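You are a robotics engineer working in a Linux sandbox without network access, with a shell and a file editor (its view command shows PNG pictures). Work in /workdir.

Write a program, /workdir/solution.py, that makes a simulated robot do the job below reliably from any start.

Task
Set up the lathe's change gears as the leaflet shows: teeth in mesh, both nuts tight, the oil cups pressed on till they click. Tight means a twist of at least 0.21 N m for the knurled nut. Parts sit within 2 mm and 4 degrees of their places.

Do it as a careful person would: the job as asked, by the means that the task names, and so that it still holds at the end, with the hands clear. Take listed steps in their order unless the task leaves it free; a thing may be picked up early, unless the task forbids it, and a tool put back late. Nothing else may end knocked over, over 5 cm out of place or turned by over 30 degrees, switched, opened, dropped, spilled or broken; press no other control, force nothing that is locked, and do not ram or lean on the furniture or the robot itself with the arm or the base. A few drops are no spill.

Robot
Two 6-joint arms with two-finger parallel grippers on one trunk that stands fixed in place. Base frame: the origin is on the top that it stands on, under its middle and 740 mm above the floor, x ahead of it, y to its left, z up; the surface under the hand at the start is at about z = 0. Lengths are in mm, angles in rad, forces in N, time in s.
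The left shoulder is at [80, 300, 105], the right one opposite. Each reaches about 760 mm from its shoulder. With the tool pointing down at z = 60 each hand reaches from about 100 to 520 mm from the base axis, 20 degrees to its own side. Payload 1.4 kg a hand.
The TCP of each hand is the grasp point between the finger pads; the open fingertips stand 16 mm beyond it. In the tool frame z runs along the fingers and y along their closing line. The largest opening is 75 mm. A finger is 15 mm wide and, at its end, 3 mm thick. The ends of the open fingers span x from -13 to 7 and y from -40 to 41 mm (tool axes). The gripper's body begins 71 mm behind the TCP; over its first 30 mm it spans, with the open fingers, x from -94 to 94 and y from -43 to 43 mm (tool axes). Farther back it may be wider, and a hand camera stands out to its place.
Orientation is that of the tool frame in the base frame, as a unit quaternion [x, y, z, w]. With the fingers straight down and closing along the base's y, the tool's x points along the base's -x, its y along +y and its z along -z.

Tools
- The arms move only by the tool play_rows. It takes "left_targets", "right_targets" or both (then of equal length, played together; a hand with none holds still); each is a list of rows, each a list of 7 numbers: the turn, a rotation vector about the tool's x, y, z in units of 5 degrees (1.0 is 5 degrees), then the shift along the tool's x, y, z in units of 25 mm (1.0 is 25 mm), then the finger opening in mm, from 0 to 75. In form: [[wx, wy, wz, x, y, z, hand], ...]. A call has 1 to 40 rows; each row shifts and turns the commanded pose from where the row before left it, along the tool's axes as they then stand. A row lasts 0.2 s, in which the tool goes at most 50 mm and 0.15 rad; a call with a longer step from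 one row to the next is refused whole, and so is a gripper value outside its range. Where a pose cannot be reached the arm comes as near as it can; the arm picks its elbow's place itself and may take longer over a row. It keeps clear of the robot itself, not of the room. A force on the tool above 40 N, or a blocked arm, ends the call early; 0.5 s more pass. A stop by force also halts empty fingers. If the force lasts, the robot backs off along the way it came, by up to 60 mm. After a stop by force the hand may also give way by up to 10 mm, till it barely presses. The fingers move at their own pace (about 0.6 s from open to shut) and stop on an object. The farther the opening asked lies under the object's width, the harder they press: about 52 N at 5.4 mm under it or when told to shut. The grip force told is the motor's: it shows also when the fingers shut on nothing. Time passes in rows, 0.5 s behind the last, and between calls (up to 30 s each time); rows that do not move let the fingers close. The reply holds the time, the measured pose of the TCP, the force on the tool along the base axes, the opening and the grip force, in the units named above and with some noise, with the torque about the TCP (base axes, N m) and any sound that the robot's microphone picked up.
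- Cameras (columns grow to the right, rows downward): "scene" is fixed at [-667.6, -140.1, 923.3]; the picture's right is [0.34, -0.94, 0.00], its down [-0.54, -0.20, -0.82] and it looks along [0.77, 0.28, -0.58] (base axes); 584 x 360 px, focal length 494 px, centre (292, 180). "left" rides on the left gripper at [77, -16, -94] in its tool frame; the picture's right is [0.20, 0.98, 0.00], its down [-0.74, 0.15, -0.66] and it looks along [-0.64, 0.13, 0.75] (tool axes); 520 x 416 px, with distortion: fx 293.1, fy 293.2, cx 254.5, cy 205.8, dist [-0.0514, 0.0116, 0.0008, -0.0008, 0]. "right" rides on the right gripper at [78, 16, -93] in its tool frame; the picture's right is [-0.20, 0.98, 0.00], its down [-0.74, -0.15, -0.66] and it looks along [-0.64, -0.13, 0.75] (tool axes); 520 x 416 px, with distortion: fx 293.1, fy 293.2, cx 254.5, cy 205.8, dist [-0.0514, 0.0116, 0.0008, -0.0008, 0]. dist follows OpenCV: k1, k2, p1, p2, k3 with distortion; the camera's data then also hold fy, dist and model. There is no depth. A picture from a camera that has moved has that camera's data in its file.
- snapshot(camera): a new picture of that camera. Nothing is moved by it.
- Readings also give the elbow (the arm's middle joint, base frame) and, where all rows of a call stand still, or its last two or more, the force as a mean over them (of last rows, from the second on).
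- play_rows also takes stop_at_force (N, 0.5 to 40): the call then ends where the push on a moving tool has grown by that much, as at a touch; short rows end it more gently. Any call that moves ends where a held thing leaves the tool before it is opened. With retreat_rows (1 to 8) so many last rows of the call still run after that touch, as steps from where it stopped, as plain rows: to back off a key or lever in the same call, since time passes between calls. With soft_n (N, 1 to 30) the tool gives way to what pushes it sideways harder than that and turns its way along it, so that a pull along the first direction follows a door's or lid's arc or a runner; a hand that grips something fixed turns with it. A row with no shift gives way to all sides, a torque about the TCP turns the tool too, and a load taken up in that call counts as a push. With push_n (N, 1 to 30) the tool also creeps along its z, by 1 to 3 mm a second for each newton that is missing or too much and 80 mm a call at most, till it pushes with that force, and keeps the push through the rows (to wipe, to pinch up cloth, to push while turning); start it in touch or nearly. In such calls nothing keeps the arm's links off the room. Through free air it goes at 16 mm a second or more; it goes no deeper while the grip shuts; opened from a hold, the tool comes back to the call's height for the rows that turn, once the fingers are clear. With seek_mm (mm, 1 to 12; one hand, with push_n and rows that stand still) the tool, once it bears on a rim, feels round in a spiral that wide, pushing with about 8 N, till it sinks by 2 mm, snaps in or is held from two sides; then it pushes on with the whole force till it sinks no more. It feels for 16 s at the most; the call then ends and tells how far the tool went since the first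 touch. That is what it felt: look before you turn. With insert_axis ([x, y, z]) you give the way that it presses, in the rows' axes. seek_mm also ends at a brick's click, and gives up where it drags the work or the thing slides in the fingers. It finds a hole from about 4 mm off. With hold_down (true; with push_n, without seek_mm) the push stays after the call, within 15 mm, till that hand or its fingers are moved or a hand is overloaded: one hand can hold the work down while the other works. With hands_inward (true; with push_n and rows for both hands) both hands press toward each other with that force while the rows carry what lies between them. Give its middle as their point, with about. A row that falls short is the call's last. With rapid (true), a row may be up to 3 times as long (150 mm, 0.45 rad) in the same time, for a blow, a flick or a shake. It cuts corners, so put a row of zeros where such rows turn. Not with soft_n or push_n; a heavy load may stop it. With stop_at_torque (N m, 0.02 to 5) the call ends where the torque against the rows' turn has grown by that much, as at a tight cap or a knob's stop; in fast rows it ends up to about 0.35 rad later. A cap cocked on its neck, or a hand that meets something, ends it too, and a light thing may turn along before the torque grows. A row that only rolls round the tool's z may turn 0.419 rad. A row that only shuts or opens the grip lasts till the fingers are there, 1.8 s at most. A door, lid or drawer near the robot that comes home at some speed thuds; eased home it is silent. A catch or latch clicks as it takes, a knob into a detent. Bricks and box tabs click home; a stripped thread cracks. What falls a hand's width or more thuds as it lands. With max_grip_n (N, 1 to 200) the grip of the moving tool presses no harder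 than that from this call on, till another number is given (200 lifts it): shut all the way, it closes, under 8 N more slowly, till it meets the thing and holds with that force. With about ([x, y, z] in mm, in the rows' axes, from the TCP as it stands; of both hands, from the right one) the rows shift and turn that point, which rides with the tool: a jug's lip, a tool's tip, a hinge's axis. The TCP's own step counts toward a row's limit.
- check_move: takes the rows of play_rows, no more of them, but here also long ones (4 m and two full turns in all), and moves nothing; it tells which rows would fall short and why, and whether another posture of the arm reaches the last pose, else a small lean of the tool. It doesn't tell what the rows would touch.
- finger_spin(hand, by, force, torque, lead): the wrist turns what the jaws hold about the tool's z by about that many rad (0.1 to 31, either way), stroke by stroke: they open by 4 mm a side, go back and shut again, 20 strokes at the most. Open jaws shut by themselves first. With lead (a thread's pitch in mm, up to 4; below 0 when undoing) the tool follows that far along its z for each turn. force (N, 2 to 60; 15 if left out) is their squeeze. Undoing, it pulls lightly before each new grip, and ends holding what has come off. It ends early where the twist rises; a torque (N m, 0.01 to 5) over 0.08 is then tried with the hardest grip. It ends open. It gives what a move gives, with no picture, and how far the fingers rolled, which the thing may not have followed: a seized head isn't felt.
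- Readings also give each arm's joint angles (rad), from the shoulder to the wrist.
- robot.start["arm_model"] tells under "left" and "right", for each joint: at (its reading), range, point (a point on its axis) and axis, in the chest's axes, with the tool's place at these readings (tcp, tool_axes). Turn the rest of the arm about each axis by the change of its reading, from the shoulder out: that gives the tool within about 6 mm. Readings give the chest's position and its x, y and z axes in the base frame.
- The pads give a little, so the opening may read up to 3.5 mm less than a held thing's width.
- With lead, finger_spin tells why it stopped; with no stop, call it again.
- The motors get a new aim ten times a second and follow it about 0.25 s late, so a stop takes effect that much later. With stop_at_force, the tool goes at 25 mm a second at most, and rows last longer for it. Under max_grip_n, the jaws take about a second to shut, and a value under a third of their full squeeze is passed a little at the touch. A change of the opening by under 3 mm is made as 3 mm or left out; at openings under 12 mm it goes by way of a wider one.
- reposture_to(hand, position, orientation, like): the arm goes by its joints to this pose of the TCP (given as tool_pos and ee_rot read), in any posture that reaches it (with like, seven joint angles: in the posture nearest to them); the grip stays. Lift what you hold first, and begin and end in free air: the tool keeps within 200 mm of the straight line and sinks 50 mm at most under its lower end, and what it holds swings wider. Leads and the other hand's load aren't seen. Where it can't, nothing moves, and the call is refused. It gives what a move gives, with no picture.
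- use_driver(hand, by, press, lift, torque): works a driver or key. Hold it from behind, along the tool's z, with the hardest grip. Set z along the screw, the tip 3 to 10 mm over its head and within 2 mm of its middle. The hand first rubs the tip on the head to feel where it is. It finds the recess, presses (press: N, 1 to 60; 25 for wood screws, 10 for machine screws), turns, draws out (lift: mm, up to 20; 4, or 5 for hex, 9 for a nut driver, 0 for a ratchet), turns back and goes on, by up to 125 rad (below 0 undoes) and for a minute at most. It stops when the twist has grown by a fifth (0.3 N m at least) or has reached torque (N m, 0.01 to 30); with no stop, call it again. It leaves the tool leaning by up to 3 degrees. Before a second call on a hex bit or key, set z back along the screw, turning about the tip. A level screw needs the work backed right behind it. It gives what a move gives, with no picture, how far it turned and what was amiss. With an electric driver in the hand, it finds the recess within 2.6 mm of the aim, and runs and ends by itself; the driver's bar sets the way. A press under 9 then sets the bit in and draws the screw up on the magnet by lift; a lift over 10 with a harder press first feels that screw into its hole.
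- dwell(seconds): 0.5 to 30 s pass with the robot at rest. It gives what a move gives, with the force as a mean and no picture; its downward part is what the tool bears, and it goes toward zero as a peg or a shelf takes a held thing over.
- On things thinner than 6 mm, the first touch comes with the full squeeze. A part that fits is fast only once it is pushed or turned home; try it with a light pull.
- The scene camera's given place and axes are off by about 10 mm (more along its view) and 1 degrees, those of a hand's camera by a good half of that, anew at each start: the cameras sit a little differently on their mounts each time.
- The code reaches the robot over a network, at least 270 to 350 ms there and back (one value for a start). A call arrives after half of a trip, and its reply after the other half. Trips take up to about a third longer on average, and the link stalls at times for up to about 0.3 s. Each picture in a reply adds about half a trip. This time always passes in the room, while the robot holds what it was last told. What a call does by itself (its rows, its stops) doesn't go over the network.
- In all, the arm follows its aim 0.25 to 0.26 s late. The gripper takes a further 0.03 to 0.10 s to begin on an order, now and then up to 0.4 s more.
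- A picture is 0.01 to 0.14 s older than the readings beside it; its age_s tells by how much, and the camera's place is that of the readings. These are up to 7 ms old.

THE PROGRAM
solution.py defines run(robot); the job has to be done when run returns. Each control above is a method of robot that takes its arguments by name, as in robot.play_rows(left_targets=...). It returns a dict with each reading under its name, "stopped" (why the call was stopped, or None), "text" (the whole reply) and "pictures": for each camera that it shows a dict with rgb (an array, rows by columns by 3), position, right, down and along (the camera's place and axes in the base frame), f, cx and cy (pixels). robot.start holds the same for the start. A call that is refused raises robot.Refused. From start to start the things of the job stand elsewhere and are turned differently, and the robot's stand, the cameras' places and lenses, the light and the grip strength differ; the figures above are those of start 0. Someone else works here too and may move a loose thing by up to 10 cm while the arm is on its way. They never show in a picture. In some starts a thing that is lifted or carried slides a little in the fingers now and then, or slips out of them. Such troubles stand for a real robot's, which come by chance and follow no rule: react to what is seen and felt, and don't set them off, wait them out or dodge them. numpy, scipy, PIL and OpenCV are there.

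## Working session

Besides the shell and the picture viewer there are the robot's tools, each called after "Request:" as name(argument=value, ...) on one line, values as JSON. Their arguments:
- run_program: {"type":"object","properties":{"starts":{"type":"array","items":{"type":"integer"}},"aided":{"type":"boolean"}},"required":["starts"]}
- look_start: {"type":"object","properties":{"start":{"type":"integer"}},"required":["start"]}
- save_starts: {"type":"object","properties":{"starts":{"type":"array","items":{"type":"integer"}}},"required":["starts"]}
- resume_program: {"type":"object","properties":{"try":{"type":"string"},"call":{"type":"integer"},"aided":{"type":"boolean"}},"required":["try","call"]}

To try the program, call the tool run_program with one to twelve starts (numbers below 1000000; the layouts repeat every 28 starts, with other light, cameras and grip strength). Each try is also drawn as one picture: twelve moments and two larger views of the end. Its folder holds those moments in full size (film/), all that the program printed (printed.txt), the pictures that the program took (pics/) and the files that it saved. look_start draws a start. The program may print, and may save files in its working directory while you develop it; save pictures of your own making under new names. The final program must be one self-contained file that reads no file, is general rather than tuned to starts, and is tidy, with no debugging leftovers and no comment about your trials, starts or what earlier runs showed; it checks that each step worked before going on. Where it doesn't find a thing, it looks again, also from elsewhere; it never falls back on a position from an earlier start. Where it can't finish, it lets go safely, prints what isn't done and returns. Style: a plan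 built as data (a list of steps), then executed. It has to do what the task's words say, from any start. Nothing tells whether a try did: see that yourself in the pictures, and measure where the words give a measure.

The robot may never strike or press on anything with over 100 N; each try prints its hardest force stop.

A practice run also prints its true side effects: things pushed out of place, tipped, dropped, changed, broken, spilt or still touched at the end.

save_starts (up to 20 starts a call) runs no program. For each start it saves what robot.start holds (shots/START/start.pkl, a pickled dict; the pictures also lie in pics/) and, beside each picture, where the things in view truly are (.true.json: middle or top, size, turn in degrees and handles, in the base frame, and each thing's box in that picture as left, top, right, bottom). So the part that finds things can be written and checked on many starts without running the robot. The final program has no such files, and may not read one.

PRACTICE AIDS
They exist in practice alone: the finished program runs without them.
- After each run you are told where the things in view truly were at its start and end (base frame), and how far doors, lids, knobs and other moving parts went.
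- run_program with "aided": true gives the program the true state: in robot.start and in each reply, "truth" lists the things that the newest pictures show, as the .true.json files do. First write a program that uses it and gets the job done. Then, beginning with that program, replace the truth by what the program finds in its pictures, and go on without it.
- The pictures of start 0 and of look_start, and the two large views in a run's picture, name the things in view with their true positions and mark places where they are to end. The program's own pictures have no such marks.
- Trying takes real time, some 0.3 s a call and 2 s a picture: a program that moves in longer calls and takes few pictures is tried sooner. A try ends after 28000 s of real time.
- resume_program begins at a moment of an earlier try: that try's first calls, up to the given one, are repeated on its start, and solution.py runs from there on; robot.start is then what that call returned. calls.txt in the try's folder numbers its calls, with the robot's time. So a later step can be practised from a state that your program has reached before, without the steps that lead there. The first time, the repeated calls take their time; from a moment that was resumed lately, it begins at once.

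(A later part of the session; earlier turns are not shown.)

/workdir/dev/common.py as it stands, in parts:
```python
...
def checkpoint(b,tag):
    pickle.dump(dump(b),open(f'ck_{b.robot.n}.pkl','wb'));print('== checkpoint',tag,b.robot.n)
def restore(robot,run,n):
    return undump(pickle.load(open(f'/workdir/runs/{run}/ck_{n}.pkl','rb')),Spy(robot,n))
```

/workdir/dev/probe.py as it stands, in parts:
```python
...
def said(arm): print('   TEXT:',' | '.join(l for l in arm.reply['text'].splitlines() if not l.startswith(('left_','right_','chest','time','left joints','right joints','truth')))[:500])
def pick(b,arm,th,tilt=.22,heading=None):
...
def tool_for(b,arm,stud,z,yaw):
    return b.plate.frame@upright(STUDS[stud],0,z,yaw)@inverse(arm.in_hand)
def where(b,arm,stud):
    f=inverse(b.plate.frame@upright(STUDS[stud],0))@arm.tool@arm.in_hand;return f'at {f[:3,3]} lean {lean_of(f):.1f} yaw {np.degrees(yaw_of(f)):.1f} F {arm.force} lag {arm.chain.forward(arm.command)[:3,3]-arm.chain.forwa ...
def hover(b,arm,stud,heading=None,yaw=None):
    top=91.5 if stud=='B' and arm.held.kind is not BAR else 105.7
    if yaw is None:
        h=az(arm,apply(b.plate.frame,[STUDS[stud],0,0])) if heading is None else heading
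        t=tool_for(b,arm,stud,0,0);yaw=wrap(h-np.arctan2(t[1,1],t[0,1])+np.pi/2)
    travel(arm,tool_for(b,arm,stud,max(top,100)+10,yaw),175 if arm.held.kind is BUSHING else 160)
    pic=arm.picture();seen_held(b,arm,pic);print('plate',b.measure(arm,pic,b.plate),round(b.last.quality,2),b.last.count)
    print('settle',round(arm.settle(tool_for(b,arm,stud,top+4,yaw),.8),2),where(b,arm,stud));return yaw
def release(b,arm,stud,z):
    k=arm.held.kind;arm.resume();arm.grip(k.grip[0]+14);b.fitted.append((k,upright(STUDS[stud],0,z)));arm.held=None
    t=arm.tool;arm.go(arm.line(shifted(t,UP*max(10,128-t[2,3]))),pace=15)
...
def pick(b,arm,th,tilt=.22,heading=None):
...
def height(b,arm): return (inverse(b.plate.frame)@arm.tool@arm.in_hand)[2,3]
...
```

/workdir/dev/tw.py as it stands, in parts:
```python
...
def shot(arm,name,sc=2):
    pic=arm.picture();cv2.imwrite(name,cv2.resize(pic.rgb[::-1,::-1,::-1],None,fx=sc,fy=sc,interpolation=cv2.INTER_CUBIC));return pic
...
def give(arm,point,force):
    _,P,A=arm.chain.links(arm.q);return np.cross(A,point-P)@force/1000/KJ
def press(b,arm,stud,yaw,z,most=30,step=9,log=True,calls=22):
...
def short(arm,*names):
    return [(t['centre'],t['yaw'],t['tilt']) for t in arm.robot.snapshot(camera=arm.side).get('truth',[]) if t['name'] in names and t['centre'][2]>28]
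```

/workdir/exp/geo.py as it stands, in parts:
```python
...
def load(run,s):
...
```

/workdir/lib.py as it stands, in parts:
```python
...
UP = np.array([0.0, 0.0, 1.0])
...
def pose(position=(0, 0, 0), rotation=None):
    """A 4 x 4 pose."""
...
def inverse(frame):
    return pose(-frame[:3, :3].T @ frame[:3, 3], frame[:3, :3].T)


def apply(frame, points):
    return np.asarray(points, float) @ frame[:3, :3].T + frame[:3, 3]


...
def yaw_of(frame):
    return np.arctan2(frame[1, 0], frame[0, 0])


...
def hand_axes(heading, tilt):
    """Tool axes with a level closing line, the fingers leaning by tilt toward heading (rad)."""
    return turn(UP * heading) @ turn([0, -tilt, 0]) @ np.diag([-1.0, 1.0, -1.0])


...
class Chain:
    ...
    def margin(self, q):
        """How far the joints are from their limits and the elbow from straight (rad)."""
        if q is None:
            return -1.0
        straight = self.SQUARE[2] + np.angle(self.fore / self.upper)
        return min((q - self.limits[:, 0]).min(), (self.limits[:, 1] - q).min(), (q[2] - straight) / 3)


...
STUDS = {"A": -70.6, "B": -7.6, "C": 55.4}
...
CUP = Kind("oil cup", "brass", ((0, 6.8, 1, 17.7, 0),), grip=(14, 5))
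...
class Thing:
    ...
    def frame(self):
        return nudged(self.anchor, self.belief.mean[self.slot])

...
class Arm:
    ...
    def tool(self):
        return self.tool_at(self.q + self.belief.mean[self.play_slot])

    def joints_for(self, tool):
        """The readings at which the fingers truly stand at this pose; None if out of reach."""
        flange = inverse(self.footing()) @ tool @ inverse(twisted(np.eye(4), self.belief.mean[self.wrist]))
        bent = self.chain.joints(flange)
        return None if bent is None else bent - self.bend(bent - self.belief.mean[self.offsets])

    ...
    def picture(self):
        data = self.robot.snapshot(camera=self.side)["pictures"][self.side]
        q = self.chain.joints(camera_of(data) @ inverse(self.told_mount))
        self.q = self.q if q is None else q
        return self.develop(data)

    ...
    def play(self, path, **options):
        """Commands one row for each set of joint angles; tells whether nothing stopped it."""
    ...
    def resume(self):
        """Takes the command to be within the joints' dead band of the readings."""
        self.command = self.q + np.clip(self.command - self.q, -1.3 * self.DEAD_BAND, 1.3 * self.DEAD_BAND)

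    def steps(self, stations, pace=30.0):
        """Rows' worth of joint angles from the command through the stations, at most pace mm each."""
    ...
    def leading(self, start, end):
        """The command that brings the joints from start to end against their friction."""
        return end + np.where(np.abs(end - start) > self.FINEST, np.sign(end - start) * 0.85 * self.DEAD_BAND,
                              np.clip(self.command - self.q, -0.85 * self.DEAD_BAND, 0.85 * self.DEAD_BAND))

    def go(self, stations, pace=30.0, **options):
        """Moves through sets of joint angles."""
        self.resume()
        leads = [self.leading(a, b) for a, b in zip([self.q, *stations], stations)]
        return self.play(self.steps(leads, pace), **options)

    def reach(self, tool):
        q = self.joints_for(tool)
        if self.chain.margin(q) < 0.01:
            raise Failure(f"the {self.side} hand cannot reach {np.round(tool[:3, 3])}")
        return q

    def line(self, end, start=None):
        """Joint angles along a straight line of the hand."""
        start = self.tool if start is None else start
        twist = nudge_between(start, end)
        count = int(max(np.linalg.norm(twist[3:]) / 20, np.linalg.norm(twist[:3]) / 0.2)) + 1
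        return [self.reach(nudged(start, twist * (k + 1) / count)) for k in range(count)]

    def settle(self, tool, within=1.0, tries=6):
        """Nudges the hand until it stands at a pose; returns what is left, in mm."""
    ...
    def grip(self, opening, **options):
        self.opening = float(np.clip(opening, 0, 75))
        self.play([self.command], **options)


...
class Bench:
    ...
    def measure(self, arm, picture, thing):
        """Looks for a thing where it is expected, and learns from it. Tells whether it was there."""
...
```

```bash
cd /workdir && cat dev/common.py dev/probe.py dev/tw.py dev/t2.py build.py
```

```text
import pickle,time
np.set_printoptions(suppress=True,precision=1,linewidth=200)
NAMES={'gear plate':PLATE,'flanged bushing':BUSHING,'small steel gear':STEEL,'large iron gear':IRON,'small brass gear':BRASS,'large fiber gear':FIBER,'spacer':SPACER,'tie bar':BAR,'thick washer':WASHER,'knurled nut':NUT,'oil cup':CUP}
def overlay(pic,items,sc=2,teeth=True,crop=None,text=''):
    im=cv2.resize(pic.rgb[:,:,::-1],None,fx=sc,fy=sc,interpolation=cv2.INTER_CUBIC)
    for kind,fr in items:
        P,D=outline(kind,apply(inverse(fr),pic.eye),teeth);P=apply(fr,P);ok=pic.shows(P)&~hides(kind,fr,P,pic.eye,-.1)
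        for k2,f2 in items:
            if f2 is not fr: ok&=~hides(k2,f2,P,pic.eye,.3)
        for u in pic.project(P[ok]): cv2.circle(im,tuple(np.round((u+.5)*sc-.5).astype(int).tolist()),1,(0,255,0),-1)
    if crop is not None:
        u=np.clip(np.round(pic.project(crop[0])[0]*sc).astype(int),crop[1],np.array(im.shape[1::-1])-crop[1]);im=im[u[1]-crop[1]:u[1]+crop[1],u[0]-crop[1]:u[0]+crop[1]]
    im=np.ascontiguousarray(im[::-1,::-1]);cv2.putText(im,text,(4,16),0,.5,(0,255,255),1);return im
def sheet(ims,path,cols):
    ims=list(ims)+[ims[0]*0]*(-len(ims)%cols);cv2.imwrite(path,np.vstack([np.hstack(ims[k:k+cols]) for k in range(0,len(ims),cols)]))
CAP=200
class Spy:
    def __init__(s,robot,n=0): s.r=robot;s.n=n;s.last=n+CAP;s.start=robot.start;s.Refused=robot.Refused;s.log=[]
    def __getattr__(s,name):
        def f(**k):
            if s.n>=s.last: raise SystemExit('call cap')
            s.n+=1;r=getattr(s.r,name)(**k)
            s.log.append((name,k,{a:({c:{x:y for x,y in p.items() if x!='rgb'} for c,p in b.items()} if a=='pictures' else b) for a,b in r.items()}));return r
        return f
def dump(o):
    def conv(x,seen):
        if id(x) in seen: return seen[id(x)]
        if isinstance(x,Spy): return ('@robot',)
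        if isinstance(x,Kind): return ('@kind',x.name)
        if type(x).__name__ in globals() and hasattr(x,'__dict__') and not isinstance(x,(Picture,Rotation)):
            d={'@class':type(x).__name__};seen[id(x)]=d;d.update({k:conv(v,seen) for k,v in x.__dict__.items()});return d
        if isinstance(x,Picture): return None
        if isinstance(x,list): return [conv(v,seen) for v in x]
        if isinstance(x,tuple): return tuple(conv(v,seen) for v in x)
        if isinstance(x,dict): return {k:conv(v,seen) for k,v in x.items() if k not in('pictures','arm_model')}
        return x
    return conv(o,{})
def undump(o,robot):
    KN={v.name:v for v in globals().values() if isinstance(v,Kind)}
    def conv(x,seen):
        if id(x) in seen: return seen[id(x)]
        if isinstance(x,tuple) and len(x) and isinstance(x[0],str) and x[0]=='@robot': return robot
        if isinstance(x,tuple) and len(x) and isinstance(x[0],str) and x[0]=='@kind': return KN[x[1]]
        if isinstance(x,dict) and '@class' in x:
            y=object.__new__(globals()[x['@class']]);seen[id(x)]=y;y.__dict__.update({k:conv(v,seen) for k,v in x.items() if k!='@class'});return y
        if isinstance(x,list): return [conv(v,seen) for v in x]
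        if isinstance(x,tuple): return tuple(conv(v,seen) for v in x)
        if isinstance(x,dict): return {k:conv(v,seen) for k,v in x.items()}
        return x
    return conv(o,{})
def checkpoint(b,tag):
    pickle.dump(dump(b),open(f'ck_{b.robot.n}.pkl','wb'));print('== checkpoint',tag,b.robot.n)
def restore(robot,run,n):
    return undump(pickle.load(open(f'/workdir/runs/{run}/ck_{n}.pkl','rb')),Spy(robot,n))
IM=[]
def az(arm,p): d=p[:2]-arm.chain.base[:2];return np.arctan2(d[1],d[0])
def travel(arm,tool,clear=165):
    t0=arm.tool;st=[]
    def up(t):
        for tilt in np.arange(0,.8,.05):
            u=pose((t[0,3],t[1,3],max(clear,t[2,3])),t[:3,:3]@turn([0,-tilt,0]))
            if arm.chain.margin(arm.joints_for(u))>.05: return u
        return t
    a,b=up(t0),up(tool)
    def vert(t,u):
        o=[]
        for z in np.linspace(t[2,3],u[2,3],int((u[2,3]-t[2,3])/20)+2)[1:-1]:
            for tilt in np.arange(0,.8,.05):
                q=arm.joints_for(pose((t[0,3],t[1,3],z),t[:3,:3]@turn([0,-tilt,0])))
                if arm.chain.margin(q)>.05: o.append(q);break
        return o
    arm.go(vert(t0,a)+[arm.reach(a),arm.reach(b)]+vert(tool,b)[::-1]+[arm.reach(tool)])
def setup(robot,side='left'):
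    b=Bench(Spy(robot));arm=b.arms[side=='right']
    arm.mount,q=find_mount(Picture(robot.start['pictures'][side],arm.told_mount),arm.gap)
    for t in pickle.load(open('/workdir/allt.pkl','rb'))[LAYOUT].values():
        if t['name'] in NAMES:
            th=Thing(b.belief,NAMES[t['name']],upright(*t['centre'][:2],15 if t['name'] in('tie bar','thick washer') else 0,np.radians(t['yaw'])))
            if th.kind is PLATE: b.plate=th;b.belief.forget(th.slot,[.003,.003,.01,.5,.5,.3])
            else: b.loose.append(th)
    p=b.plate.frame[:3,3];h=az(arm,p)
    for dh,t,back,z in((0,.25,60,165),(.7,.3,20,150),(-.7,.3,20,150),(0,.05,10,135)):
        d=np.array([np.cos(h+dh),np.sin(h+dh),0]);travel(arm,pose(p-d*back+UP*z,hand_axes(h+dh,t)),150)
        pic=arm.picture();print('plate',b.measure(arm,pic,b.plate),round(b.last.quality,2))
    return b,arm
def show(arm,tag):
    print(f'{tag:10s} n={arm.robot.n} t={arm.reply["time"]} gap {arm.gap} F {arm.force} lag',(arm.chain.forward(arm.command)[:3,3]-arm.chain.forward(arm.q)[:3,3]),arm.reply['stopped'])
def said(arm): print('   TEXT:',' | '.join(l for l in arm.reply['text'].splitlines() if not l.startswith(('left_','right_','chest','time','left joints','right joints','truth')))[:500])
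def pick(b,arm,th,tilt=.22,heading=None):
    h=az(arm,th.frame[:3,3]) if heading is None else heading;k=th.kind
    arm.opening=min(75,k.grip[0]+24)
    hov=lambda:shifted(grasp_pose(k,th.frame,h,tilt),UP*(k.height-k.grip[1]+25))
    travel(arm,hov())
    for i in range(2):
        th.put(th.frame);pic=arm.picture();ok=b.measure(arm,pic,th);print('see',k.name,ok,round(b.last.quality,2),th.frame[:3,3]-th.anchor[:3,3])
        if np.linalg.norm(th.frame[:3,3]-th.anchor[:3,3])<8: break
        arm.go(arm.line(hov()))
    g=grasp_pose(k,th.frame,h,tilt);arm.go(arm.line(shifted(g,UP*4)),pace=15);print('settle',round(arm.settle(g,1.2),2))
    arm.grip(0);show(arm,'gripped')
    arm.held=th;b.loose.remove(th);ih=inverse(arm.tool)@th.frame
    ih[1,3]-=apply(ih,UP*(k.grip[1]+5))[1];arm.in_hand=ih
    arm.go(arm.line(shifted(arm.tool,UP*30)),pace=15);show(arm,'lifted')
def seen_held(b,arm,pic):
    old=arm.in_hand;ok=b.measure_held(arm,pic);d=nudge_between(old,arm.in_hand);print('held',ok,round(b.last.quality,2),b.last.count,np.degrees(d[:3]),d[3:])
    IM.append(overlay(pic,[(arm.held.kind,arm.tool@arm.in_hand)]+b.shapes(but=arm.held),2,False,(apply(arm.tool,[0,0,25]),200),arm.held.kind.name));sheet(IM[-12:],'seen.png',4)
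def tool_for(b,arm,stud,z,yaw):
    return b.plate.frame@upright(STUDS[stud],0,z,yaw)@inverse(arm.in_hand)
def where(b,arm,stud):
    f=inverse(b.plate.frame@upright(STUDS[stud],0))@arm.tool@arm.in_hand;return f'at {f[:3,3]} lean {lean_of(f):.1f} yaw {np.degrees(yaw_of(f)):.1f} F {arm.force} lag {arm.chain.forward(arm.command)[:3,3]-arm.chain.forward(arm.q)[:3,3]} {arm.reply["stopped"]}'
def hover(b,arm,stud,heading=None,yaw=None):
    top=91.5 if stud=='B' and arm.held.kind is not BAR else 105.7
    if yaw is None:
        h=az(arm,apply(b.plate.frame,[STUDS[stud],0,0])) if heading is None else heading
        t=tool_for(b,arm,stud,0,0);yaw=wrap(h-np.arctan2(t[1,1],t[0,1])+np.pi/2)
    travel(arm,tool_for(b,arm,stud,max(top,100)+10,yaw),175 if arm.held.kind is BUSHING else 160)
    pic=arm.picture();seen_held(b,arm,pic);print('plate',b.measure(arm,pic,b.plate),round(b.last.quality,2),b.last.count)
    print('settle',round(arm.settle(tool_for(b,arm,stud,top+4,yaw),.8),2),where(b,arm,stud));return yaw
def release(b,arm,stud,z):
    k=arm.held.kind;arm.resume();arm.grip(k.grip[0]+14);b.fitted.append((k,upright(STUDS[stud],0,z)));arm.held=None
    t=arm.tool;arm.go(arm.line(shifted(t,UP*max(10,128-t[2,3]))),pace=15)
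def truth(arm,*names):
    for t in arm.robot.snapshot(camera=arm.side).get('truth',[]):
        if t['name'] in names: print('   truth',t['name'],t['centre'],t['yaw'],t['tilt'],t['foot_top_z'])
def nearest(b,arm,kind): return min((t for t in b.loose if t.kind is kind),key=lambda t:np.linalg.norm(t.frame[:2,3]-arm.chain.base[:2]))
def relocate(b,arm,th):
    tr=[t for t in arm.robot.snapshot(camera=arm.side).get('truth',[])+arm.robot.snapshot(camera='scene').get('truth',[]) if NAMES.get(t['name']) is th.kind and t['centre'][2]<30]
    if not tr: return False
    t=min(tr,key=lambda t:np.linalg.norm(th.frame[:2,3]-t['centre'][:2]));print('relocated',t['centre'],t['tilt'])
    th.put(upright(*t['centre'][:2],th.frame[2,3],np.radians(t['yaw'])));return True
def pick(b,arm,th,tilt=.22,heading=None):
    k=th.kind;arm.opening=min(75,k.grip[0]+24);tilt0=tilt
    for i in range(4):
        h=az(arm,th.frame[:3,3]) if heading is None else heading()
        while arm.chain.margin(arm.joints_for(shifted(grasp_pose(k,th.frame,h,tilt),UP*(k.height-k.grip[1]+25))))<.05 and tilt<1.15: tilt+=.03
        travel(arm,shifted(grasp_pose(k,th.frame,h,tilt),UP*(k.height-k.grip[1]+25)),135)
        th.put(th.frame);pic=arm.picture();ok=b.measure(arm,pic,th);print('see',k.name,ok,round(b.last.quality,2),th.frame[:3,3]-th.anchor[:3,3],'tilt',round(tilt,2))
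        IM.append(overlay(pic,b.shapes(),2,False,(th.frame[:3,3],200),k.name));sheet(IM[-12:],'seen.png',4)
        if not ok: relocate(b,arm,th)
        elif np.linalg.norm(th.frame[:3,3]-th.anchor[:3,3])<8: break
    h=h if heading is None else heading()
    g=grasp_pose(k,th.frame,h,tilt);arm.go(arm.line(shifted(g,UP*4)),pace=15);print('settle',round(arm.settle(g,1.2),2))
    arm.grip(0);show(arm,'gripped')
    if arm.gap<k.grip[0]-4:
        raise Failure('closed on nothing')
    arm.held=th;b.loose.remove(th);ih=inverse(arm.tool)@th.frame
    ih[1,3]-=apply(ih,UP*(k.grip[1]+5))[1];arm.in_hand=ih
    arm.go(arm.line(shifted(arm.tool,UP*25)),pace=15);show(arm,'lifted')
def height(b,arm): return (inverse(b.plate.frame)@arm.tool@arm.in_hand)[2,3]
def down(b,arm,stud,yaw,z,**o):
    ts=[tool_for(b,arm,stud,h,yaw) for h in np.linspace(height(b,arm),z,int(abs(height(b,arm)-z)/12)+2)[1:]]
    arm.go([arm.reach(t) for t in ts],pace=6,**o);print('down',z,where(b,arm,stud))
def seek(b,arm,stud,push=10,mm=3):
    arm.call('play_rows',**{arm.side+'_targets':[arm.row(np.zeros(6))]*3},push_n=push,seek_mm=mm,insert_axis=[float(x) for x in -arm.tool[2,:3]]);said(arm);arm.resume();print('seek',arm.reply['time'],where(b,arm,stud))
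def alive(arm):
    if arm.gap<arm.held.kind.grip[0]-4: said(arm);raise Failure('lost '+str(arm.reply['stopped']))
def twist_down(b,arm,stud,yaw,z0,z1,amp=.12,rate=1.5,off=(0,0),half=2,n=None,circ=0):
    n=n or int((z0-z1)/rate);ts=[]
    for k in range(1,n+1):
        ph=(k/half+.5)%2;a=amp*2*(min(ph,2-ph)-.5)
        c=circ*np.array([np.cos(k*np.pi/4),np.sin(k*np.pi/4),0])*(k<n)
        ts.append(shifted(tool_for(b,arm,stud,z0+(z1-z0)*k/n,yaw+a),c+[*off,0]))
    arm.play([arm.reach(t) for t in ts]);print('twist',z1,where(b,arm,stud))
def cone(b,arm,stud,yaw,z0,z1,amp,n=16,per=8):
    ts=[];pl=b.plate.frame@upright(STUDS[stud],0);h=height(b,arm)
    for k in range(1,n+1):
        a=amp*np.array([np.cos(k*2*np.pi/per),np.sin(k*2*np.pi/per),0])*(k<n)
        f=pl@pose((0,0,h+4),turn(a))@pose((0,0,-4));f=shifted(f,UP*(z0+(z1-z0)*k/n-h))@upright(0,0,0,yaw)
        ts.append(f@inverse(arm.in_hand))
    arm.play([arm.reach(t) for t in ts]);print('cone',amp,round(z1,1),where(b,arm,stud))
def push(b,arm,stud,n,rows=8):
    arm.call('play_rows',**{arm.side+'_targets':[arm.row(np.zeros(6))]*rows},push_n=n,insert_axis=[float(x) for x in -arm.tool[2,:3]]);arm.resume()
    print('push',n,arm.reply['time'],where(b,arm,stud))
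def shot(arm,name,sc=2):
    pic=arm.picture();cv2.imwrite(name,cv2.resize(pic.rgb[::-1,::-1,::-1],None,fx=sc,fy=sc,interpolation=cv2.INTER_CUBIC));return pic
def aim(arm,p,h,tilt,dist):
    R=hand_axes(h,tilt);cam=arm.mount;t=pose((0,0,0),R);c=t@cam
    way=c[:3,:3]@unit(np.array([0,-.25,1]));return pose(p-way*dist-c[:3,3],R)
def zoom(pic,p,half=60,sc=4):
    u=np.clip(np.round(pic.project(p)[0]).astype(int),half,np.array(pic.rgb.shape[1::-1])-half)
    return cv2.resize(pic.rgb[u[1]-half:u[1]+half,u[0]-half:u[0]+half][::-1,::-1,::-1],None,fx=sc,fy=sc,interpolation=cv2.INTER_CUBIC)
KJ=np.array([85,85,85,42,13,15.])
def give(arm,point,force):
    _,P,A=arm.chain.links(arm.q);return np.cross(A,point-P)@force/1000/KJ
def press(b,arm,stud,yaw,z,most=30,step=9,log=True,calls=22):
    f=0;arm.resume();stalls=0;hs=[]
    for i in range(calls):
        h=height(b,arm)
        if h<z+1.0 and (i>0 and d<.6): break
        st=min(step,max(h-z+3,3));q=arm.reach(tool_for(b,arm,stud,h-st,yaw))
        cmd=q+give(arm,(arm.tool@arm.in_hand)[:3,3],UP*(arm.held.kind.mass*9.8-f))+(np.sign(q-arm.q)*.5*arm.DEAD_BAND)*(np.abs(q-arm.q)>.004)
        if not arm.play(arm.steps([cmd],6)): print('STOP',arm.reply['stopped']);break
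        d=h-height(b,arm);hs.append(f'{f:.0f}N>{height(b,arm):.1f}/{lean_of(arm.tool@arm.in_hand):.1f}')
        stalls=stalls+1 if f>=most and d<.5 else 0
        if stalls>=2: break
        f=float(np.clip(f+.45*(step-d),0,most))
    if log: print('press',' '.join(hs));print('   ',where(b,arm,stud))
    h=height(b,arm);arm.play(arm.steps([arm.q+give(arm,arm.tool[:3,3],-UP*2)],15));return h
def tyaw(arm,name):
    for cam in (arm.side,'scene'):
        for t in arm.robot.snapshot(camera=cam).get('truth',[]):
            if t['name']==name: return np.radians(t['yaw'])
def short(arm,*names):
    return [(t['centre'],t['yaw'],t['tilt']) for t in arm.robot.snapshot(camera=arm.side).get('truth',[]) if t['name'] in names and t['centre'][2]>28]
def run(robot):
    b=restore(robot,'034_start1',416);arm=b.arms[0];stud='C'
    y0=yaw_of(inverse(b.plate.frame)@arm.tool@arm.in_hand)
    ok=[y for y in y0+np.arange(-2.2,2.2,.05) if arm.chain.margin(arm.joints_for(tool_for(b,arm,stud,90,y)))>.15]
    lo,hi=min(ok),max(ok);print('range',lo-y0,hi-y0);z=90.5;y=y0
    def sweep(a,c,z0,z1,step,f=0,**o):
        n=int(abs(c-a)/step)+1;qs=[arm.reach(tool_for(b,arm,stud,z0+(z1-z0)*k/n,a+(c-a)*k/n)) for k in range(n+1)]
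        g=give(arm,arm.tool[:3,3],-UP*f);path=[arm.leading(p,q)+g for p,q in zip(qs,qs[1:])]
        path=arm.steps(path[:1],20)+path[1:]
        return arm.play(path,**o)
    for k in range(16):
        t=arm.reply['time']
        done=not sweep(y,lo,z,z-.8,.13,2,stop_at_torque=.3,max_grip_n=25);T=arm.reply['left_torque']
        print(k,where(b,arm,stud),'T',T,'gap',arm.gap,short(arm,'knurled nut'))
        if done: said(arm);checkpoint(b,'tight');break
        z-=1.5*(y-lo)/6.28
        arm.resume();arm.grip(46);sweep(lo,hi,z,z,.13);print('   back',where(b,arm,stud));arm.grip(0);y=hi
    for k in range(3):
        y=yaw_of(inverse(b.plate.frame)@arm.tool@arm.in_hand);y=lo+(y-lo+.3)%(2*np.pi)-.3
        if y-.2<lo: break
        sweep(y,y-.15,z,z,.03,0);print(where(b,arm,stud),'T',arm.reply['left_torque'],short(arm,'knurled nut','gear plate'));said(arm)
import glob,sys
parts=sorted(glob.glob('/workdir/src/*.py'))
text=''.join(open(p).read() for p in parts)
open('/workdir/lib.py','w').write(text)
open('/workdir/solution.py','w').write(text+''.join('\n\n'+open(p).read() for p in sys.argv[1:]))
print(len(text.splitlines()),'lines')
```

```bash
cd /workdir
cat > dev/t2.py <<'E'
def run(robot):
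    b=restore(robot,'036_start1',463);arm=b.arms[0]
    release(b,arm,'C',82);arm.grip(50,max_grip_n=200)
    for stud,p in (('C',(280,176)),('B',(433,311))):
        th=min((t for t in b.loose if t.kind is CUP),key=lambda t:np.linalg.norm(t.frame[:2,3]-p))
        pick(b,arm,th,.22);yaw=hover(b,arm,stud);checkpoint(b,'cup over '+stud)
        top=105.7 if stud=='C' else 91.5
        f=0;arm.resume()
        for i in range(16):
            h=height(b,arm);q=arm.reach(tool_for(b,arm,stud,h-3,yaw))
            cmd=q+give(arm,(arm.tool@arm.in_hand)[:3,3],-UP*f)+(np.sign(q-arm.q)*.5*arm.DEAD_BAND)*(np.abs(q-arm.q)>.004)
            ok=arm.play(arm.steps([cmd],6));d=h-height(b,arm)
            print(f'{f:.0f}N',where(b,arm,stud),'gap',arm.gap,{k:v for k,v in arm.reply.items() if 'sound' in k})
            if 'click' in arm.reply['text']: said(arm);print(list(arm.reply));break
            f=float(np.clip(f+1.2*(3.5-d),0,32))
        print(short(arm,'oil cup'));arm.play(arm.steps([arm.q+give(arm,arm.tool[:3,3],-UP*2)],15))
        release(b,arm,stud,height(b,arm));print(short(arm,'oil cup'));shot(arm,f'cup{stud}.png',1)
E
python build.py dev/common.py dev/probe.py dev/tw.py dev/t2.py
```

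```text
823 lines
```

Request:
resume_program(try="runs/036_start1", call=463, aided=true)

```text
start 1: the program ran to its end; ended at 942 s after 79 calls; force stops 0; side effects: none; picture: runs/037_start1/film.png
truly, at the start (base frame, mm): gear plate middle [373.0, 145.0, 53.0], turned -136.0 degrees; flanged bushing middle [698.0, 240.0, 26.0], turned 18.0 degrees; flanged bushing middle [488.0, 394.0, 26.0], turned 90.0 degrees; flanged bushing middle [332.0, 235.0, 26.0], turned -139.0 degrees; small steel gear middle [380.0, 431.0, 12.0], turned -176.0 degrees; large iron gear middle [218.0, 14.0, 14.0], turned -133.0 degrees; small brass gear middle [524.0, 455.0, 12.0], turned -97.0 degrees; large fiber gear middle [576.0, 257.0, 12.0], turned 66.0 degrees; spacer middle [160.0, -152.0, 12.0], turned -51.0 degrees; spacer middle [268.0, -72.0, 12.0], turned 105.0 degrees; tie bar middle [479.0, 115.0, 19.0], turned -135.0 degrees; knurled nut middle [268.0, 287.0, 7.0], turned -116.0 degrees; knurled nut middle [116.0, 201.0, 7.0], turned 177.0 degrees; oil cup middle [433.0, 311.0, 9.0], turned 85.0 degrees; oil cup middle [280.0, 176.0, 9.0], turned -20.0 degrees; oil cup middle [185.0, 191.0, 9.0], turned -174.0 degrees
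truly, at the end (base frame, mm): gear plate middle [373.0, 145.0, 53.0], turned -136.0 degrees; small steel gear middle [424.0, 194.0, 33.0], turned 135.0 degrees; large iron gear middle [379.0, 150.0, 35.0], turned -97.0 degrees; small brass gear middle [379.0, 150.0, 57.0], turned -95.0 degrees; large fiber gear middle [333.0, 106.0, 57.0], turned 37.0 degrees; spacer middle [424.0, 194.0, 57.0], turned 5.0 degrees; tie bar middle [379.0, 150.0, 74.0], turned -136.0 degrees; thick washer middle [333.0, 106.0, 80.0], turned -130.0 degrees; thick washer middle [424.0, 194.0, 80.0], turned -96.0 degrees; knurled nut middle [333.0, 106.0, 89.0], turned -120.0 degrees; knurled nut middle [116.0, 201.0, 7.0], turned 177.0 degrees; oil cup middle [379.0, 150.0, 92.0], turned 56.0 degrees; oil cup middle [185.0, 191.0, 9.0], turned -174.0 degrees; gear grease tin middle [269.0, -410.0, 43.0], turned -135.0 degrees; leaflet middle [573.0, -63.0, 133.0], turned -142.0 degrees
 -48.9] None gap 13.7 {}
28N at [-4.2 25.3 86.3] lean 4.9 yaw 112.3 F [-0.4  0.1 12.3] lag [-48.2  39.3 -53.3] None gap 13.9 {}
29N at [-4.3 26.5 82.5] lean 4.9 yaw 112.3 F [ 0.2 -0.4 12.4] lag [-50.5  41.9 -54. ] None gap 13.9 {}
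29N at [-4.8 28.4 60.6] lean 3.4 yaw 112.4 F [ 3.  -3.4  3.3] lag [-52.8  43.7 -35.4] None gap 13.9 {}
[([354.0, 92.0, 80.0], 135.0, 153)]
[]
see oil cup True 0.69 [-0.5 -0.6 -0. ] tilt 0.22
settle 1.37
gripped    n=514 t=907.1 gap 13.9 F [-2.1  0.3  2.7] lag [-6.5  4.7 -8.2] None
lifted     n=515 t=908.5 gap 13.9 F [ 1.  -0.5 -2.8] lag [ 0.5  4.4 12. ] None
held True 0.89 28 [-0.3  3.3  0.1] [ 1.   0.2 -0.3]
plate True 0.76 130
settle 0.3 at [ 0.1 -0.  95.1] lean 0.3 yaw -165.7 F [ 3.1 -2.   0.4] lag [-4.6  2.   1.3] None
== checkpoint cup over B 520
0N at [ 0.3  0.8 94.3] lean 0.2 yaw -165.6 F [ 1.1 -0.4  2. ] lag [-0.3  0.8 -6.3] None gap 13.9 {}
3N at [ 0.9 -1.4 90.3] lean 0.2 yaw -165.7 F [2.1 0.2 3.5] lag [-1.2  1.3 -7.7] None gap 13.9 {}
3N at [ 0.6 -1.3 88.7] lean 0.2 yaw -165.7 F [1.  0.  2.4] lag [-1.   0.9 -8.7] None gap 13.9 {}
5N at [ 0.4 -1.1 84.8] lean 0.1 yaw -165.7 F [ 0.1 -1.4  1.7] lag [ -3.4   1.7 -11.3] None gap 13.9 {}
4N at [ 0.4 -1.  84.3] lean 0.1 yaw -165.7 F [ 1.8 -0.7  5. ] lag [ -3.2   1.6 -13.7] None gap 13.9 {}
8N at [ 0.4 -1.1 83.8] lean 0.0 yaw -165.4 F [ 1.  -0.6 10.3] lag [ -6.6   3.4 -21.3] None gap 13.9 {}
12N at [ 0.5 -1.4 82.9] lean 0.1 yaw -165.6 F [ 0.  -0.9 13.5] lag [-10.3   5.3 -30.7] None gap 13.9 {}
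15N at [ 0.4 -1.2 81.7] lean 0.0 yaw -165.6 F [ 1.4 -0.3 17.5] lag [-13.8   7.1 -36.6] None gap 13.9 {}
17N at [ 0.4 -1.  81.3] lean 0.1 yaw -165.6 F [-1.5  1.5 18.1] lag [-17.2   8.8 -42.9] None gap 13.9 {}
21N at [ 0.2 -0.8 80.9] lean 0.2 yaw -165.5 F [-3.1  0.7 19.8] lag [-20.2  10.1 -48.6] None gap 13.9 {}
25N at [ 0.8 -2.  77.6] lean 0.5 yaw -165.6 F [-1.7  0.  24.3] lag [-23.9  12.  -52.8] None gap 13.9 {}
25N at [ 1.  -2.5 76.2] lean 0.4 yaw -165.7 F [-1.2  0.3 25. ] lag [-24.8  12.5 -53.9] None gap 13.9 {}
28N at [ 1.  -2.6 75.2] lean 0.4 yaw -165.7 F [-0.3  0.7 29.3] lag [-28.6  14.4 -61.1] None gap 13.9 {}
31N at [ 0.8 -2.3 72.7] lean 0.1 yaw -165.7 F [-2.2  1.7 29.4] lag [-33.   16.5 -64.9] None gap 13.9 {}
32N at [ 0.6 -1.9 70.1] lean 0.1 yaw -165.7 F [-2.7  0.7 31. ] lag [-33.9  16.7 -65.6] None gap 13.9 {}
32N at [ 0.9 -1.7 69.6] lean 0.1 yaw -165.7 F [-4.2  2.6 29.9] lag [-34.6  17.4 -67.8] None gap 13.7 {}
[([379.0, 150.0, 92.0], 56.0, 0)]
[([379.0, 150.0, 92.0], 56.0, 0)]
```

```bash
cd /workdir && head -32 runs/037_start1/printed.txt; ls runs/037_start1 | head -30; python -c "
import cv2,numpy as np
d='runs/037_start1/'
a=cv2.imread(d+'seen.png');print(a.shape)
b=[cv2.imread(d+f'cup{s}.png') for s in 'CB']
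cv2.imwrite('view/a.png',np.hstack(b))
"
```

```text
see oil cup True 0.67 [ 0.   0.7 -0. ] tilt 0.22
settle 2.94
gripped    n=476 t=857.3 gap 13.7 F [-13.7   3.5  20.7] lag [ 5.8 13.4 -8. ] None
lifted     n=477 t=858.8 gap 13.7 F [-3.3  0.8 -1.4] lag [-7.1 -7.2 20.9] None
held True 0.6 25 [-0.1  0.2  0. ] [-1.9  0.  -1. ]
plate True 0.79 143
settle 4.35 at [ -2.    4.2 111. ] lean 1.0 yaw 112.5 F [3.3 1.5 7.3] lag [-10.1   1.5  -7.9] None
== checkpoint cup over C 485
0N at [ -2.3   4.  111.2] lean 1.1 yaw 112.6 F [ 3.9 -1.   6.5] lag [-6.8  2.8 -4.8] None gap 13.7 {}
4N at [ -1.9   4.1 110.8] lean 1.1 yaw 112.5 F [ 3.3  0.  11.3] lag [ -9.6   4.8 -12.9] None gap 13.7 {}
8N at [ -1.9   3.9 110.4] lean 1.1 yaw 112.5 F [ 2.7  0.1 13.2] lag [-11.7   6.9 -20.1] None gap 13.7 {}
12N at [ -1.6   3.5 110. ] lean 1.1 yaw 112.4 F [ 4.7  0.8 18. ] lag [-13.7   9.  -27.1] None gap 13.7 {}
16N at [ -1.6   3.3 109.4] lean 1.0 yaw 112.5 F [ 2.1  0.7 21.4] lag [-14.5  11.  -34.5] None gap 13.7 {}
19N at [ -2.7   5.9 104.7] lean 1.5 yaw 112.6 F [ 2.9  0.5 20.6] lag [-21.   15.3 -38.1] None gap 13.9 {}
18N at [-3. 19. 92.] lean 2.6 yaw 112.5 F [ 3.7 -2.3  3.6] lag [-30.2  23.3 -25.5] None gap 13.7 {}
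7N at [-4.7 25.1 97.1] lean 5.8 yaw 112.6 F [ 4.4 -1.9  1.9] lag [-26.2  20.7 -20.4] None gap 13.7 {}
17N at [-4.1 22.9 93.6] lean 5.0 yaw 112.6 F [0.6 0.  0.9] lag [-31.8  25.9 -32. ] None gap 13.7 {}
17N at [-4.3 22.8 92.2] lean 4.7 yaw 112.6 F [-0.1 -0.1  5.2] lag [-33.   27.2 -35.2] None gap 13.7 {}
19N at [-4.  23.2 91.1] lean 4.8 yaw 112.5 F [ 2.2 -1.4  8.1] lag [-37.2  29.9 -39.4] None gap 13.7 {}
22N at [-4.2 24.  89.2] lean 4.9 yaw 112.5 F [0.2 0.6 6.9] lag [-41.   33.1 -43.9] None gap 13.7 {}
24N at [-4.4 24.2 88.8] lean 4.9 yaw 112.5 F [ 1.2 -1.8 12.3] lag [-43.1  35.6 -48.9] None gap 13.7 {}
28N at [-4.2 25.3 86.3] lean 4.9 yaw 112.3 F [-0.4  0.1 12.3] lag [-48.2  39.3 -53.3] None gap 13.9 {}
29N at [-4.3 26.5 82.5] lean 4.9 yaw 112.3 F [ 0.2 -0.4 12.4] lag [-50.5  41.9 -54. ] None gap 13.9 {}
29N at [-4.8 28.4 60.6] lean 3.4 yaw 112.4 F [ 3.  -3.4  3.3] lag [-52.8  43.7 -35.4] None gap 13.9 {}
[([354.0, 92.0, 80.0], 135.0, 153)]
[]
see oil cup True 0.69 [-0.5 -0.6 -0. ] tilt 0.22
settle 1.37
gripped    n=514 t=907.1 gap 13.9 F [-2.1  0.3  2.7] lag [-6.5  4.7 -8.2] None
lifted     n=515 t=908.5 gap 13.9 F [ 1.  -0.5 -2.8] lag [ 0.5  4.4 12. ] None
held True 0.89 28 [-0.3  3.3  0.1] [ 1.   0.2 -0.3]
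plate True 0.76 130
calls.txt
ck_485.pkl
ck_520.pkl
cupB.png
cupC.png
film
film.png
pics
printed.txt
seen.png
solution.py
(400, 1600, 3)
```

View /workdir/runs/037_start1/seen.png

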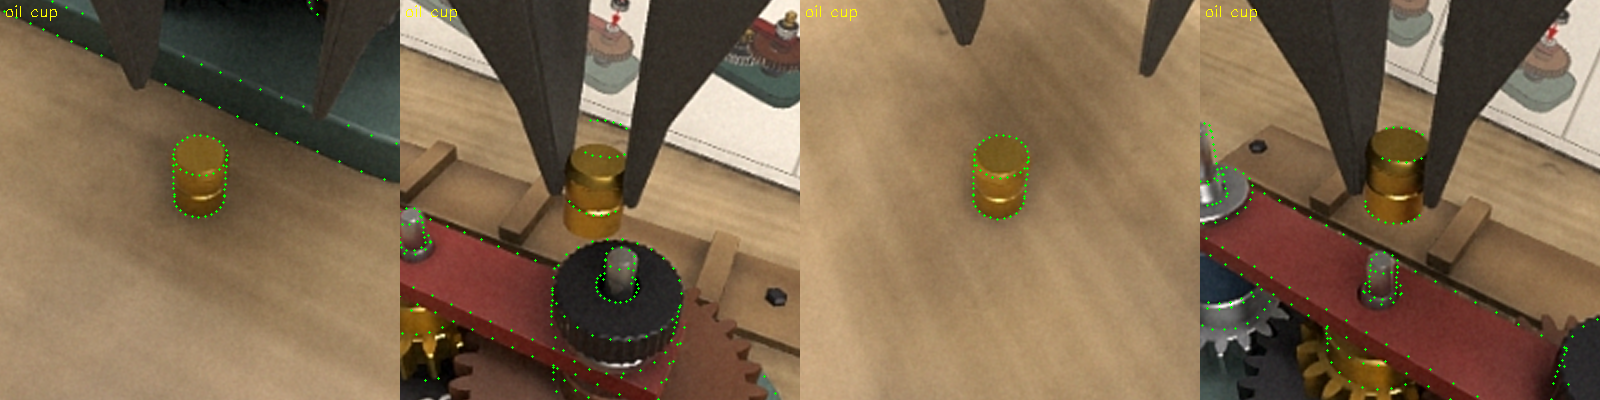

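```bash
cd /workdir && sed -n 518,545p runs/037_start1/calls.txt | cut -c1-260; grep -il "sound\|heard\|click\|thud" runs/*/printed.txt runs/*/calls.txt; grep -ih "sound\|heard\|click\|thud" runs/*/printed.txt | cut -c1-300 | head; python - <<'E'
import pickle
s=pickle.load(open('shots/1/start.pkl','rb'));print(list(s));print(s['text'])
E
```

```text
518 914.6 s play_rows
519 915.6 s play_rows
520 916.7 s play_rows
521 918.0 s play_rows
522 919.2 s play_rows
523 920.3 s play_rows
524 921.5 s play_rows
525 922.6 s play_rows
526 923.9 s play_rows
527 925.1 s play_rows
528 926.4 s play_rows
529 927.7 s play_rows
530 928.9 s play_rows
531 930.2 s play_rows
532 931.3 s play_rows
533 932.5 s play_rows
534 933.8 s play_rows
535 934.9 s play_rows
536 935.9 s play_rows
537 936.3 s snapshot
538 938.3 s play_rows
539 939.4 s play_rows
540 941.0 s play_rows
541 941.4 s snapshot
542 942.0 s snapshot
['stopped', 'text', 'time', 'left_tool_pos', 'left_ee_rot', 'left_wrist_force', 'left_torque', 'left_finger_gap', 'left_grasp_force', 'left_joint angles', 'left_elbow', 'right_tool_pos', 'right_ee_rot', 'right_wrist_force', 'right_torque', 'right_finger_gap', 'right_grasp_force', 'right_joint angles', 'right_elbow', 'chest position', 'chest axes', 'pictures', 'arm_model']
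time: 0.0
left_tool_pos: [397.0, 294.1, 117.1]
left_ee_rot: [-0.002, 1.0, -0.007, -0.007]
left_wrist_force: [0.6, -0.1, 0.6]
left_torque: [-0.02, -0.01, 0.06]
left_finger_gap: 74.9
left_grasp_force: 0.1
left_joint angles: [0.009, 0.44, 0.0, 1.319, 1.395, 1.557, 0.012]
left_elbow: [192.0, 298.9, 344.0]
right_tool_pos: [306.6, -295.6, 124.8]
right_ee_rot: [0.003, 1.0, 0.004, -0.007]
right_wrist_force: [0.7, 0.1, 0.7]
right_torque: [0.01, 0.0, 0.02]
right_finger_gap: 74.9
right_grasp_force: 0.1
right_joint angles: [0.009, 0.082, 0.0, 1.744, 1.33, 1.562, 0.016]
right_elbow: [101.9, -300.0, 368.0]
chest position: [0.1, 0.0, 105.0]
chest axes: [[1.0, 0.0, 0.0], [0.0, 1.0, 0.0], [0.0, 0.0, 1.0]]
```

View /workdir/view/a.png

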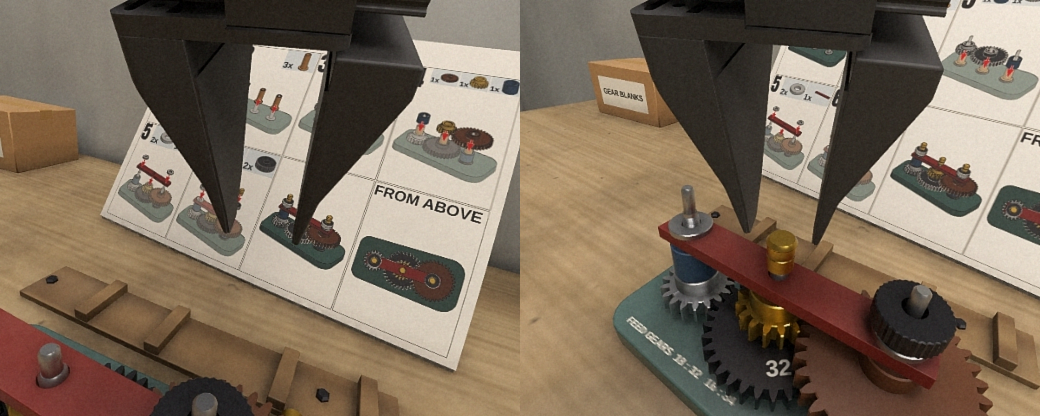

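```bash
cd /workdir && cat > dev/t2.py <<'E'
def run(robot):
    b=restore(robot,'037_start1',520);arm=b.arms[0];stud='B'
    yaw=yaw_of(inverse(b.plate.frame)@arm.tool@arm.in_hand)
    def tr():
        return [(t['centre'],t['foot_top_z']) for t in arm.robot.snapshot(camera=arm.side).get('truth',[]) if t['name']=='oil cup' and t['centre'][2]>28]
    def extra(): return ' | '.join(l for l in arm.reply['text'].splitlines() if not l.startswith(('left_','right_','chest','time','truth')))[:200]
    def step(f,dz):
        h=height(b,arm);q=arm.reach(tool_for(b,arm,stud,h-dz,yaw))
        cmd=q+give(arm,arm.tool[:3,3],-UP*f)+(np.sign(q-arm.q)*.5*arm.DEAD_BAND)*(np.abs(q-arm.q)>.004)
        arm.play(arm.steps([cmd],6));print(f'{f:.0f}N h {height(b,arm):.1f} Fz {arm.force[2]} grip {arm.reply["left_grasp_force"]}',extra(),tr())
    for f in (0,2,3,4,4,6,9,12,15,18,21,24,27): step(f,3 if f<5 else 1)
    arm.play(arm.steps([arm.q+give(arm,arm.tool[:3,3],-UP*2)],15));print(height(b,arm))
    release(b,arm,stud,83)
    arm.grip(0);t=arm.tool;R=hand_axes(np.arctan2(t[1,1],t[0,1])-np.pi/2,0)
    p=apply(b.plate.frame,[STUDS[stud],0,0])
    T=lambda z:pose(p+UP*(z+16),R)
    arm.go(arm.line(T(108)),pace=10);arm.settle(T(105),.8)
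    for f in (0,2,4,8,12,16,20,24,28,32,36):
        z=arm.tool[2,3]-16;q=arm.reach(T(z-(2 if f<5 else 0)))
        arm.play(arm.steps([q+give(arm,arm.tool[:3,3],-UP*f)],6));print(f'top {f}N z {arm.tool[2,3]-16:.1f} F {arm.force}',extra(),tr())
    arm.play(arm.steps([arm.reach(T(120))],15))
E
python build.py dev/common.py dev/probe.py dev/tw.py dev/t2.py
```

```text
823 lines
```

Request:
resume_program(try="runs/037_start1", call=520, aided=true)

```text
start 1: the program ran to its end; ended at 972 s after 57 calls; force stops 0; side effects: none; picture: runs/038_start1/film.png
truly, at the start (base frame, mm): gear plate middle [373.0, 145.0, 53.0], turned -136.0 degrees; flanged bushing middle [698.0, 240.0, 26.0], turned 18.0 degrees; flanged bushing middle [488.0, 394.0, 26.0], turned 90.0 degrees; flanged bushing middle [332.0, 235.0, 26.0], turned -139.0 degrees; small steel gear middle [380.0, 431.0, 12.0], turned -176.0 degrees; large iron gear middle [218.0, 14.0, 14.0], turned -133.0 degrees; small brass gear middle [524.0, 455.0, 12.0], turned -97.0 degrees; large fiber gear middle [576.0, 257.0, 12.0], turned 66.0 degrees; spacer middle [160.0, -152.0, 12.0], turned -51.0 degrees; spacer middle [268.0, -72.0, 12.0], turned 105.0 degrees; tie bar middle [479.0, 115.0, 19.0], turned -135.0 degrees; knurled nut middle [268.0, 287.0, 7.0], turned -116.0 degrees; knurled nut middle [116.0, 201.0, 7.0], turned 177.0 degrees; oil cup middle [433.0, 311.0, 9.0], turned 85.0 degrees; oil cup middle [280.0, 176.0, 9.0], turned -20.0 degrees; oil cup middle [185.0, 191.0, 9.0], turned -174.0 degrees
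truly, at the end (base frame, mm): gear plate middle [373.0, 145.0, 53.0], turned -136.0 degrees; small steel gear middle [424.0, 194.0, 33.0], turned 135.0 degrees; large iron gear middle [379.0, 150.0, 35.0], turned -97.0 degrees; small brass gear middle [379.0, 150.0, 57.0], turned -95.0 degrees; large fiber gear middle [333.0, 106.0, 57.0], turned 37.0 degrees; spacer middle [424.0, 194.0, 57.0], turned 5.0 degrees; tie bar middle [379.0, 150.0, 74.0], turned -136.0 degrees; thick washer middle [333.0, 106.0, 80.0], turned -130.0 degrees; thick washer middle [424.0, 194.0, 80.0], turned -96.0 degrees; knurled nut middle [333.0, 106.0, 89.0], turned -120.0 degrees; knurled nut middle [116.0, 201.0, 7.0], turned 177.0 degrees; oil cup middle [378.0, 150.0, 92.0], turned 58.0 degrees; oil cup middle [360.0, 39.0, 7.0], turned 49.0 degrees; oil cup middle [185.0, 191.0, 9.0], turned -174.0 degrees; gear grease tin middle [269.0, -410.0, 43.0], turned -135.0 degrees; leaflet middle [573.0, -63.0, 133.0], turned -142.0 degrees
50.0, 93.0], [84.0, 103.0])]
9N h 83.8 Fz 8.7 grip 50.9 left joints allow a turn about the tool's z of: [2.094, -2.094] [([378.0, 150.0, 93.0], [84.0, 103.0])]
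12N h 83.3 Fz 12.4 grip 51.1 left joints allow a turn about the tool's z of: [2.094, -2.094] [([378.0, 150.0, 93.0], [83.0, 103.0])]
15N h 82.9 Fz 13.6 grip 51.0 left joints allow a turn about the tool's z of: [2.094, -2.094] [([378.0, 150.0, 93.0], [83.0, 103.0])]
18N h 81.5 Fz 16.1 grip 50.9 left joints allow a turn about the tool's z of: [2.094, -2.094] | heard: snap [([378.0, 150.0, 92.0], [83.0, 101.0])]
21N h 81.1 Fz 20.2 grip 50.8 left joints allow a turn about the tool's z of: [2.094, -2.094] [([379.0, 150.0, 92.0], [83.0, 101.0])]
24N h 80.8 Fz 21.6 grip 50.7 left joints allow a turn about the tool's z of: [2.094, -2.094] [([379.0, 150.0, 92.0], [83.0, 101.0])]
27N h 78.7 Fz 24.9 grip 51.9 left joints allow a turn about the tool's z of: [2.094, -2.094] [([379.0, 150.0, 92.0], [83.0, 101.0])]
82.97421139100986
top 0N z 106.3 F [-0.5 -0.6  0.2] left joints allow a turn about the tool's z of: [2.094, -2.094] [([379.0, 150.0, 92.0], [83.0, 101.0])]
top 2N z 106.1 F [ 1.7 -0.3  1.3] left joints allow a turn about the tool's z of: [2.094, -2.094] [([379.0, 150.0, 92.0], [83.0, 101.0])]
top 4N z 105.0 F [-1.9  1.7  1. ] left joints allow a turn about the tool's z of: [2.094, -2.094] [([379.0, 150.0, 92.0], [83.0, 101.0])]
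top 8N z 101.2 F [0.4 0.5 4.3] left joints allow a turn about the tool's z of: [2.094, -1.92] [([379.0, 150.0, 92.0], [83.0, 101.0])]
top 12N z 100.8 F [ 1.8 -1.2 11.6] left joints allow a turn about the tool's z of: [2.094, -1.92] [([379.0, 150.0, 92.0], [83.0, 101.0])]
top 16N z 100.4 F [ 0.5 -0.4 13.7] left joints allow a turn about the tool's z of: [2.094, -1.92] [([378.0, 150.0, 92.0], [83.0, 101.0])]
top 20N z 100.0 F [ 1.9 -2.4 19.6] left joints allow a turn about the tool's z of: [2.094, -1.92] [([378.0, 150.0, 92.0], [83.0, 101.0])]
top 24N z 99.7 F [ 2.7 -0.5 20.9] left joints allow a turn about the tool's z of: [2.094, -1.92] [([378.0, 150.0, 92.0], [83.0, 101.0])]
top 28N z 98.2 F [ 3.4 -1.4 24.5] left joints allow a turn about the tool's z of: [2.094, -1.92] [([378.0, 150.0, 92.0], [83.0, 101.0])]
top 32N z 97.8 F [ 4.6 -2.  29. ] left joints allow a turn about the tool's z of: [2.094, -1.92] [([378.0, 150.0, 92.0], [83.0, 101.0])]
top 36N z 94.1 F [ 1.8 -1.  29.7] left joints allow a turn about the tool's z of: [2.094, -1.92] [([378.0, 150.0, 92.0], [83.0, 101.0])]
```

```bash
cd /workdir
cat > dev/t2.py <<'E'
def run(robot):
    b=restore(robot,'030_start1',246);arm=b.arms[0];stud='B'
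    def yaws(): return [(t['name'][6:10],t['centre'][2],t['yaw']) for t in arm.robot.snapshot(camera=arm.side).get('truth',[]) if t['name'] in('small brass gear','large iron gear')]
    y0=yaw_of(inverse(b.plate.frame)@arm.tool@arm.in_hand)
    ok=[y for y in y0+np.arange(-3.1,3.1,.05) if min(arm.chain.margin(arm.joints_for(tool_for(b,arm,stud,z,y))) for z in (45,96))>.12]
    lo,hi=min(ok),max(ok);print('range',lo-y0,hi-y0,yaws())
    r=arm.robot.check_move(left_targets=[[0,0,0,4,0,0,30],[0,0,0,4,0,0,30],[0,0,0,4,0,0,30],[0,0,0,-12,0,0,30]]);print({k:v for k,v in r.items() if k!='pictures'})
    arm.go([arm.reach(tool_for(b,arm,stud,100,y)) for y in np.linspace(y0,hi,8)])
    pic=arm.picture();b.measure(arm,pic,b.plate);arm.settle(tool_for(b,arm,stud,95,hi),.8)
    press(b,arm,stud,hi,49,most=8);print(yaws());checkpoint(b,'on dogs')
    y=hi
    while y-.39>lo:
        h=height(b,arm);qs=[arm.reach(tool_for(b,arm,stud,h-1,y-.065*k)) for k in range(7)];g=give(arm,arm.tool[:3,3],UP*(1.6-3))
        path=[arm.leading(p,q)+g for p,q in zip(qs,qs[1:])];arm.play(arm.steps(path[:1],20)+path[1:]);y-=.39
        print(where(b,arm,stud)[:-30],arm.reply['left_torque'][2],arm.reply.get('heard'),yaws())
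        if height(b,arm)<46: break
E
python build.py dev/common.py dev/probe.py dev/tw.py dev/t2.py
```

```text
823 lines
```

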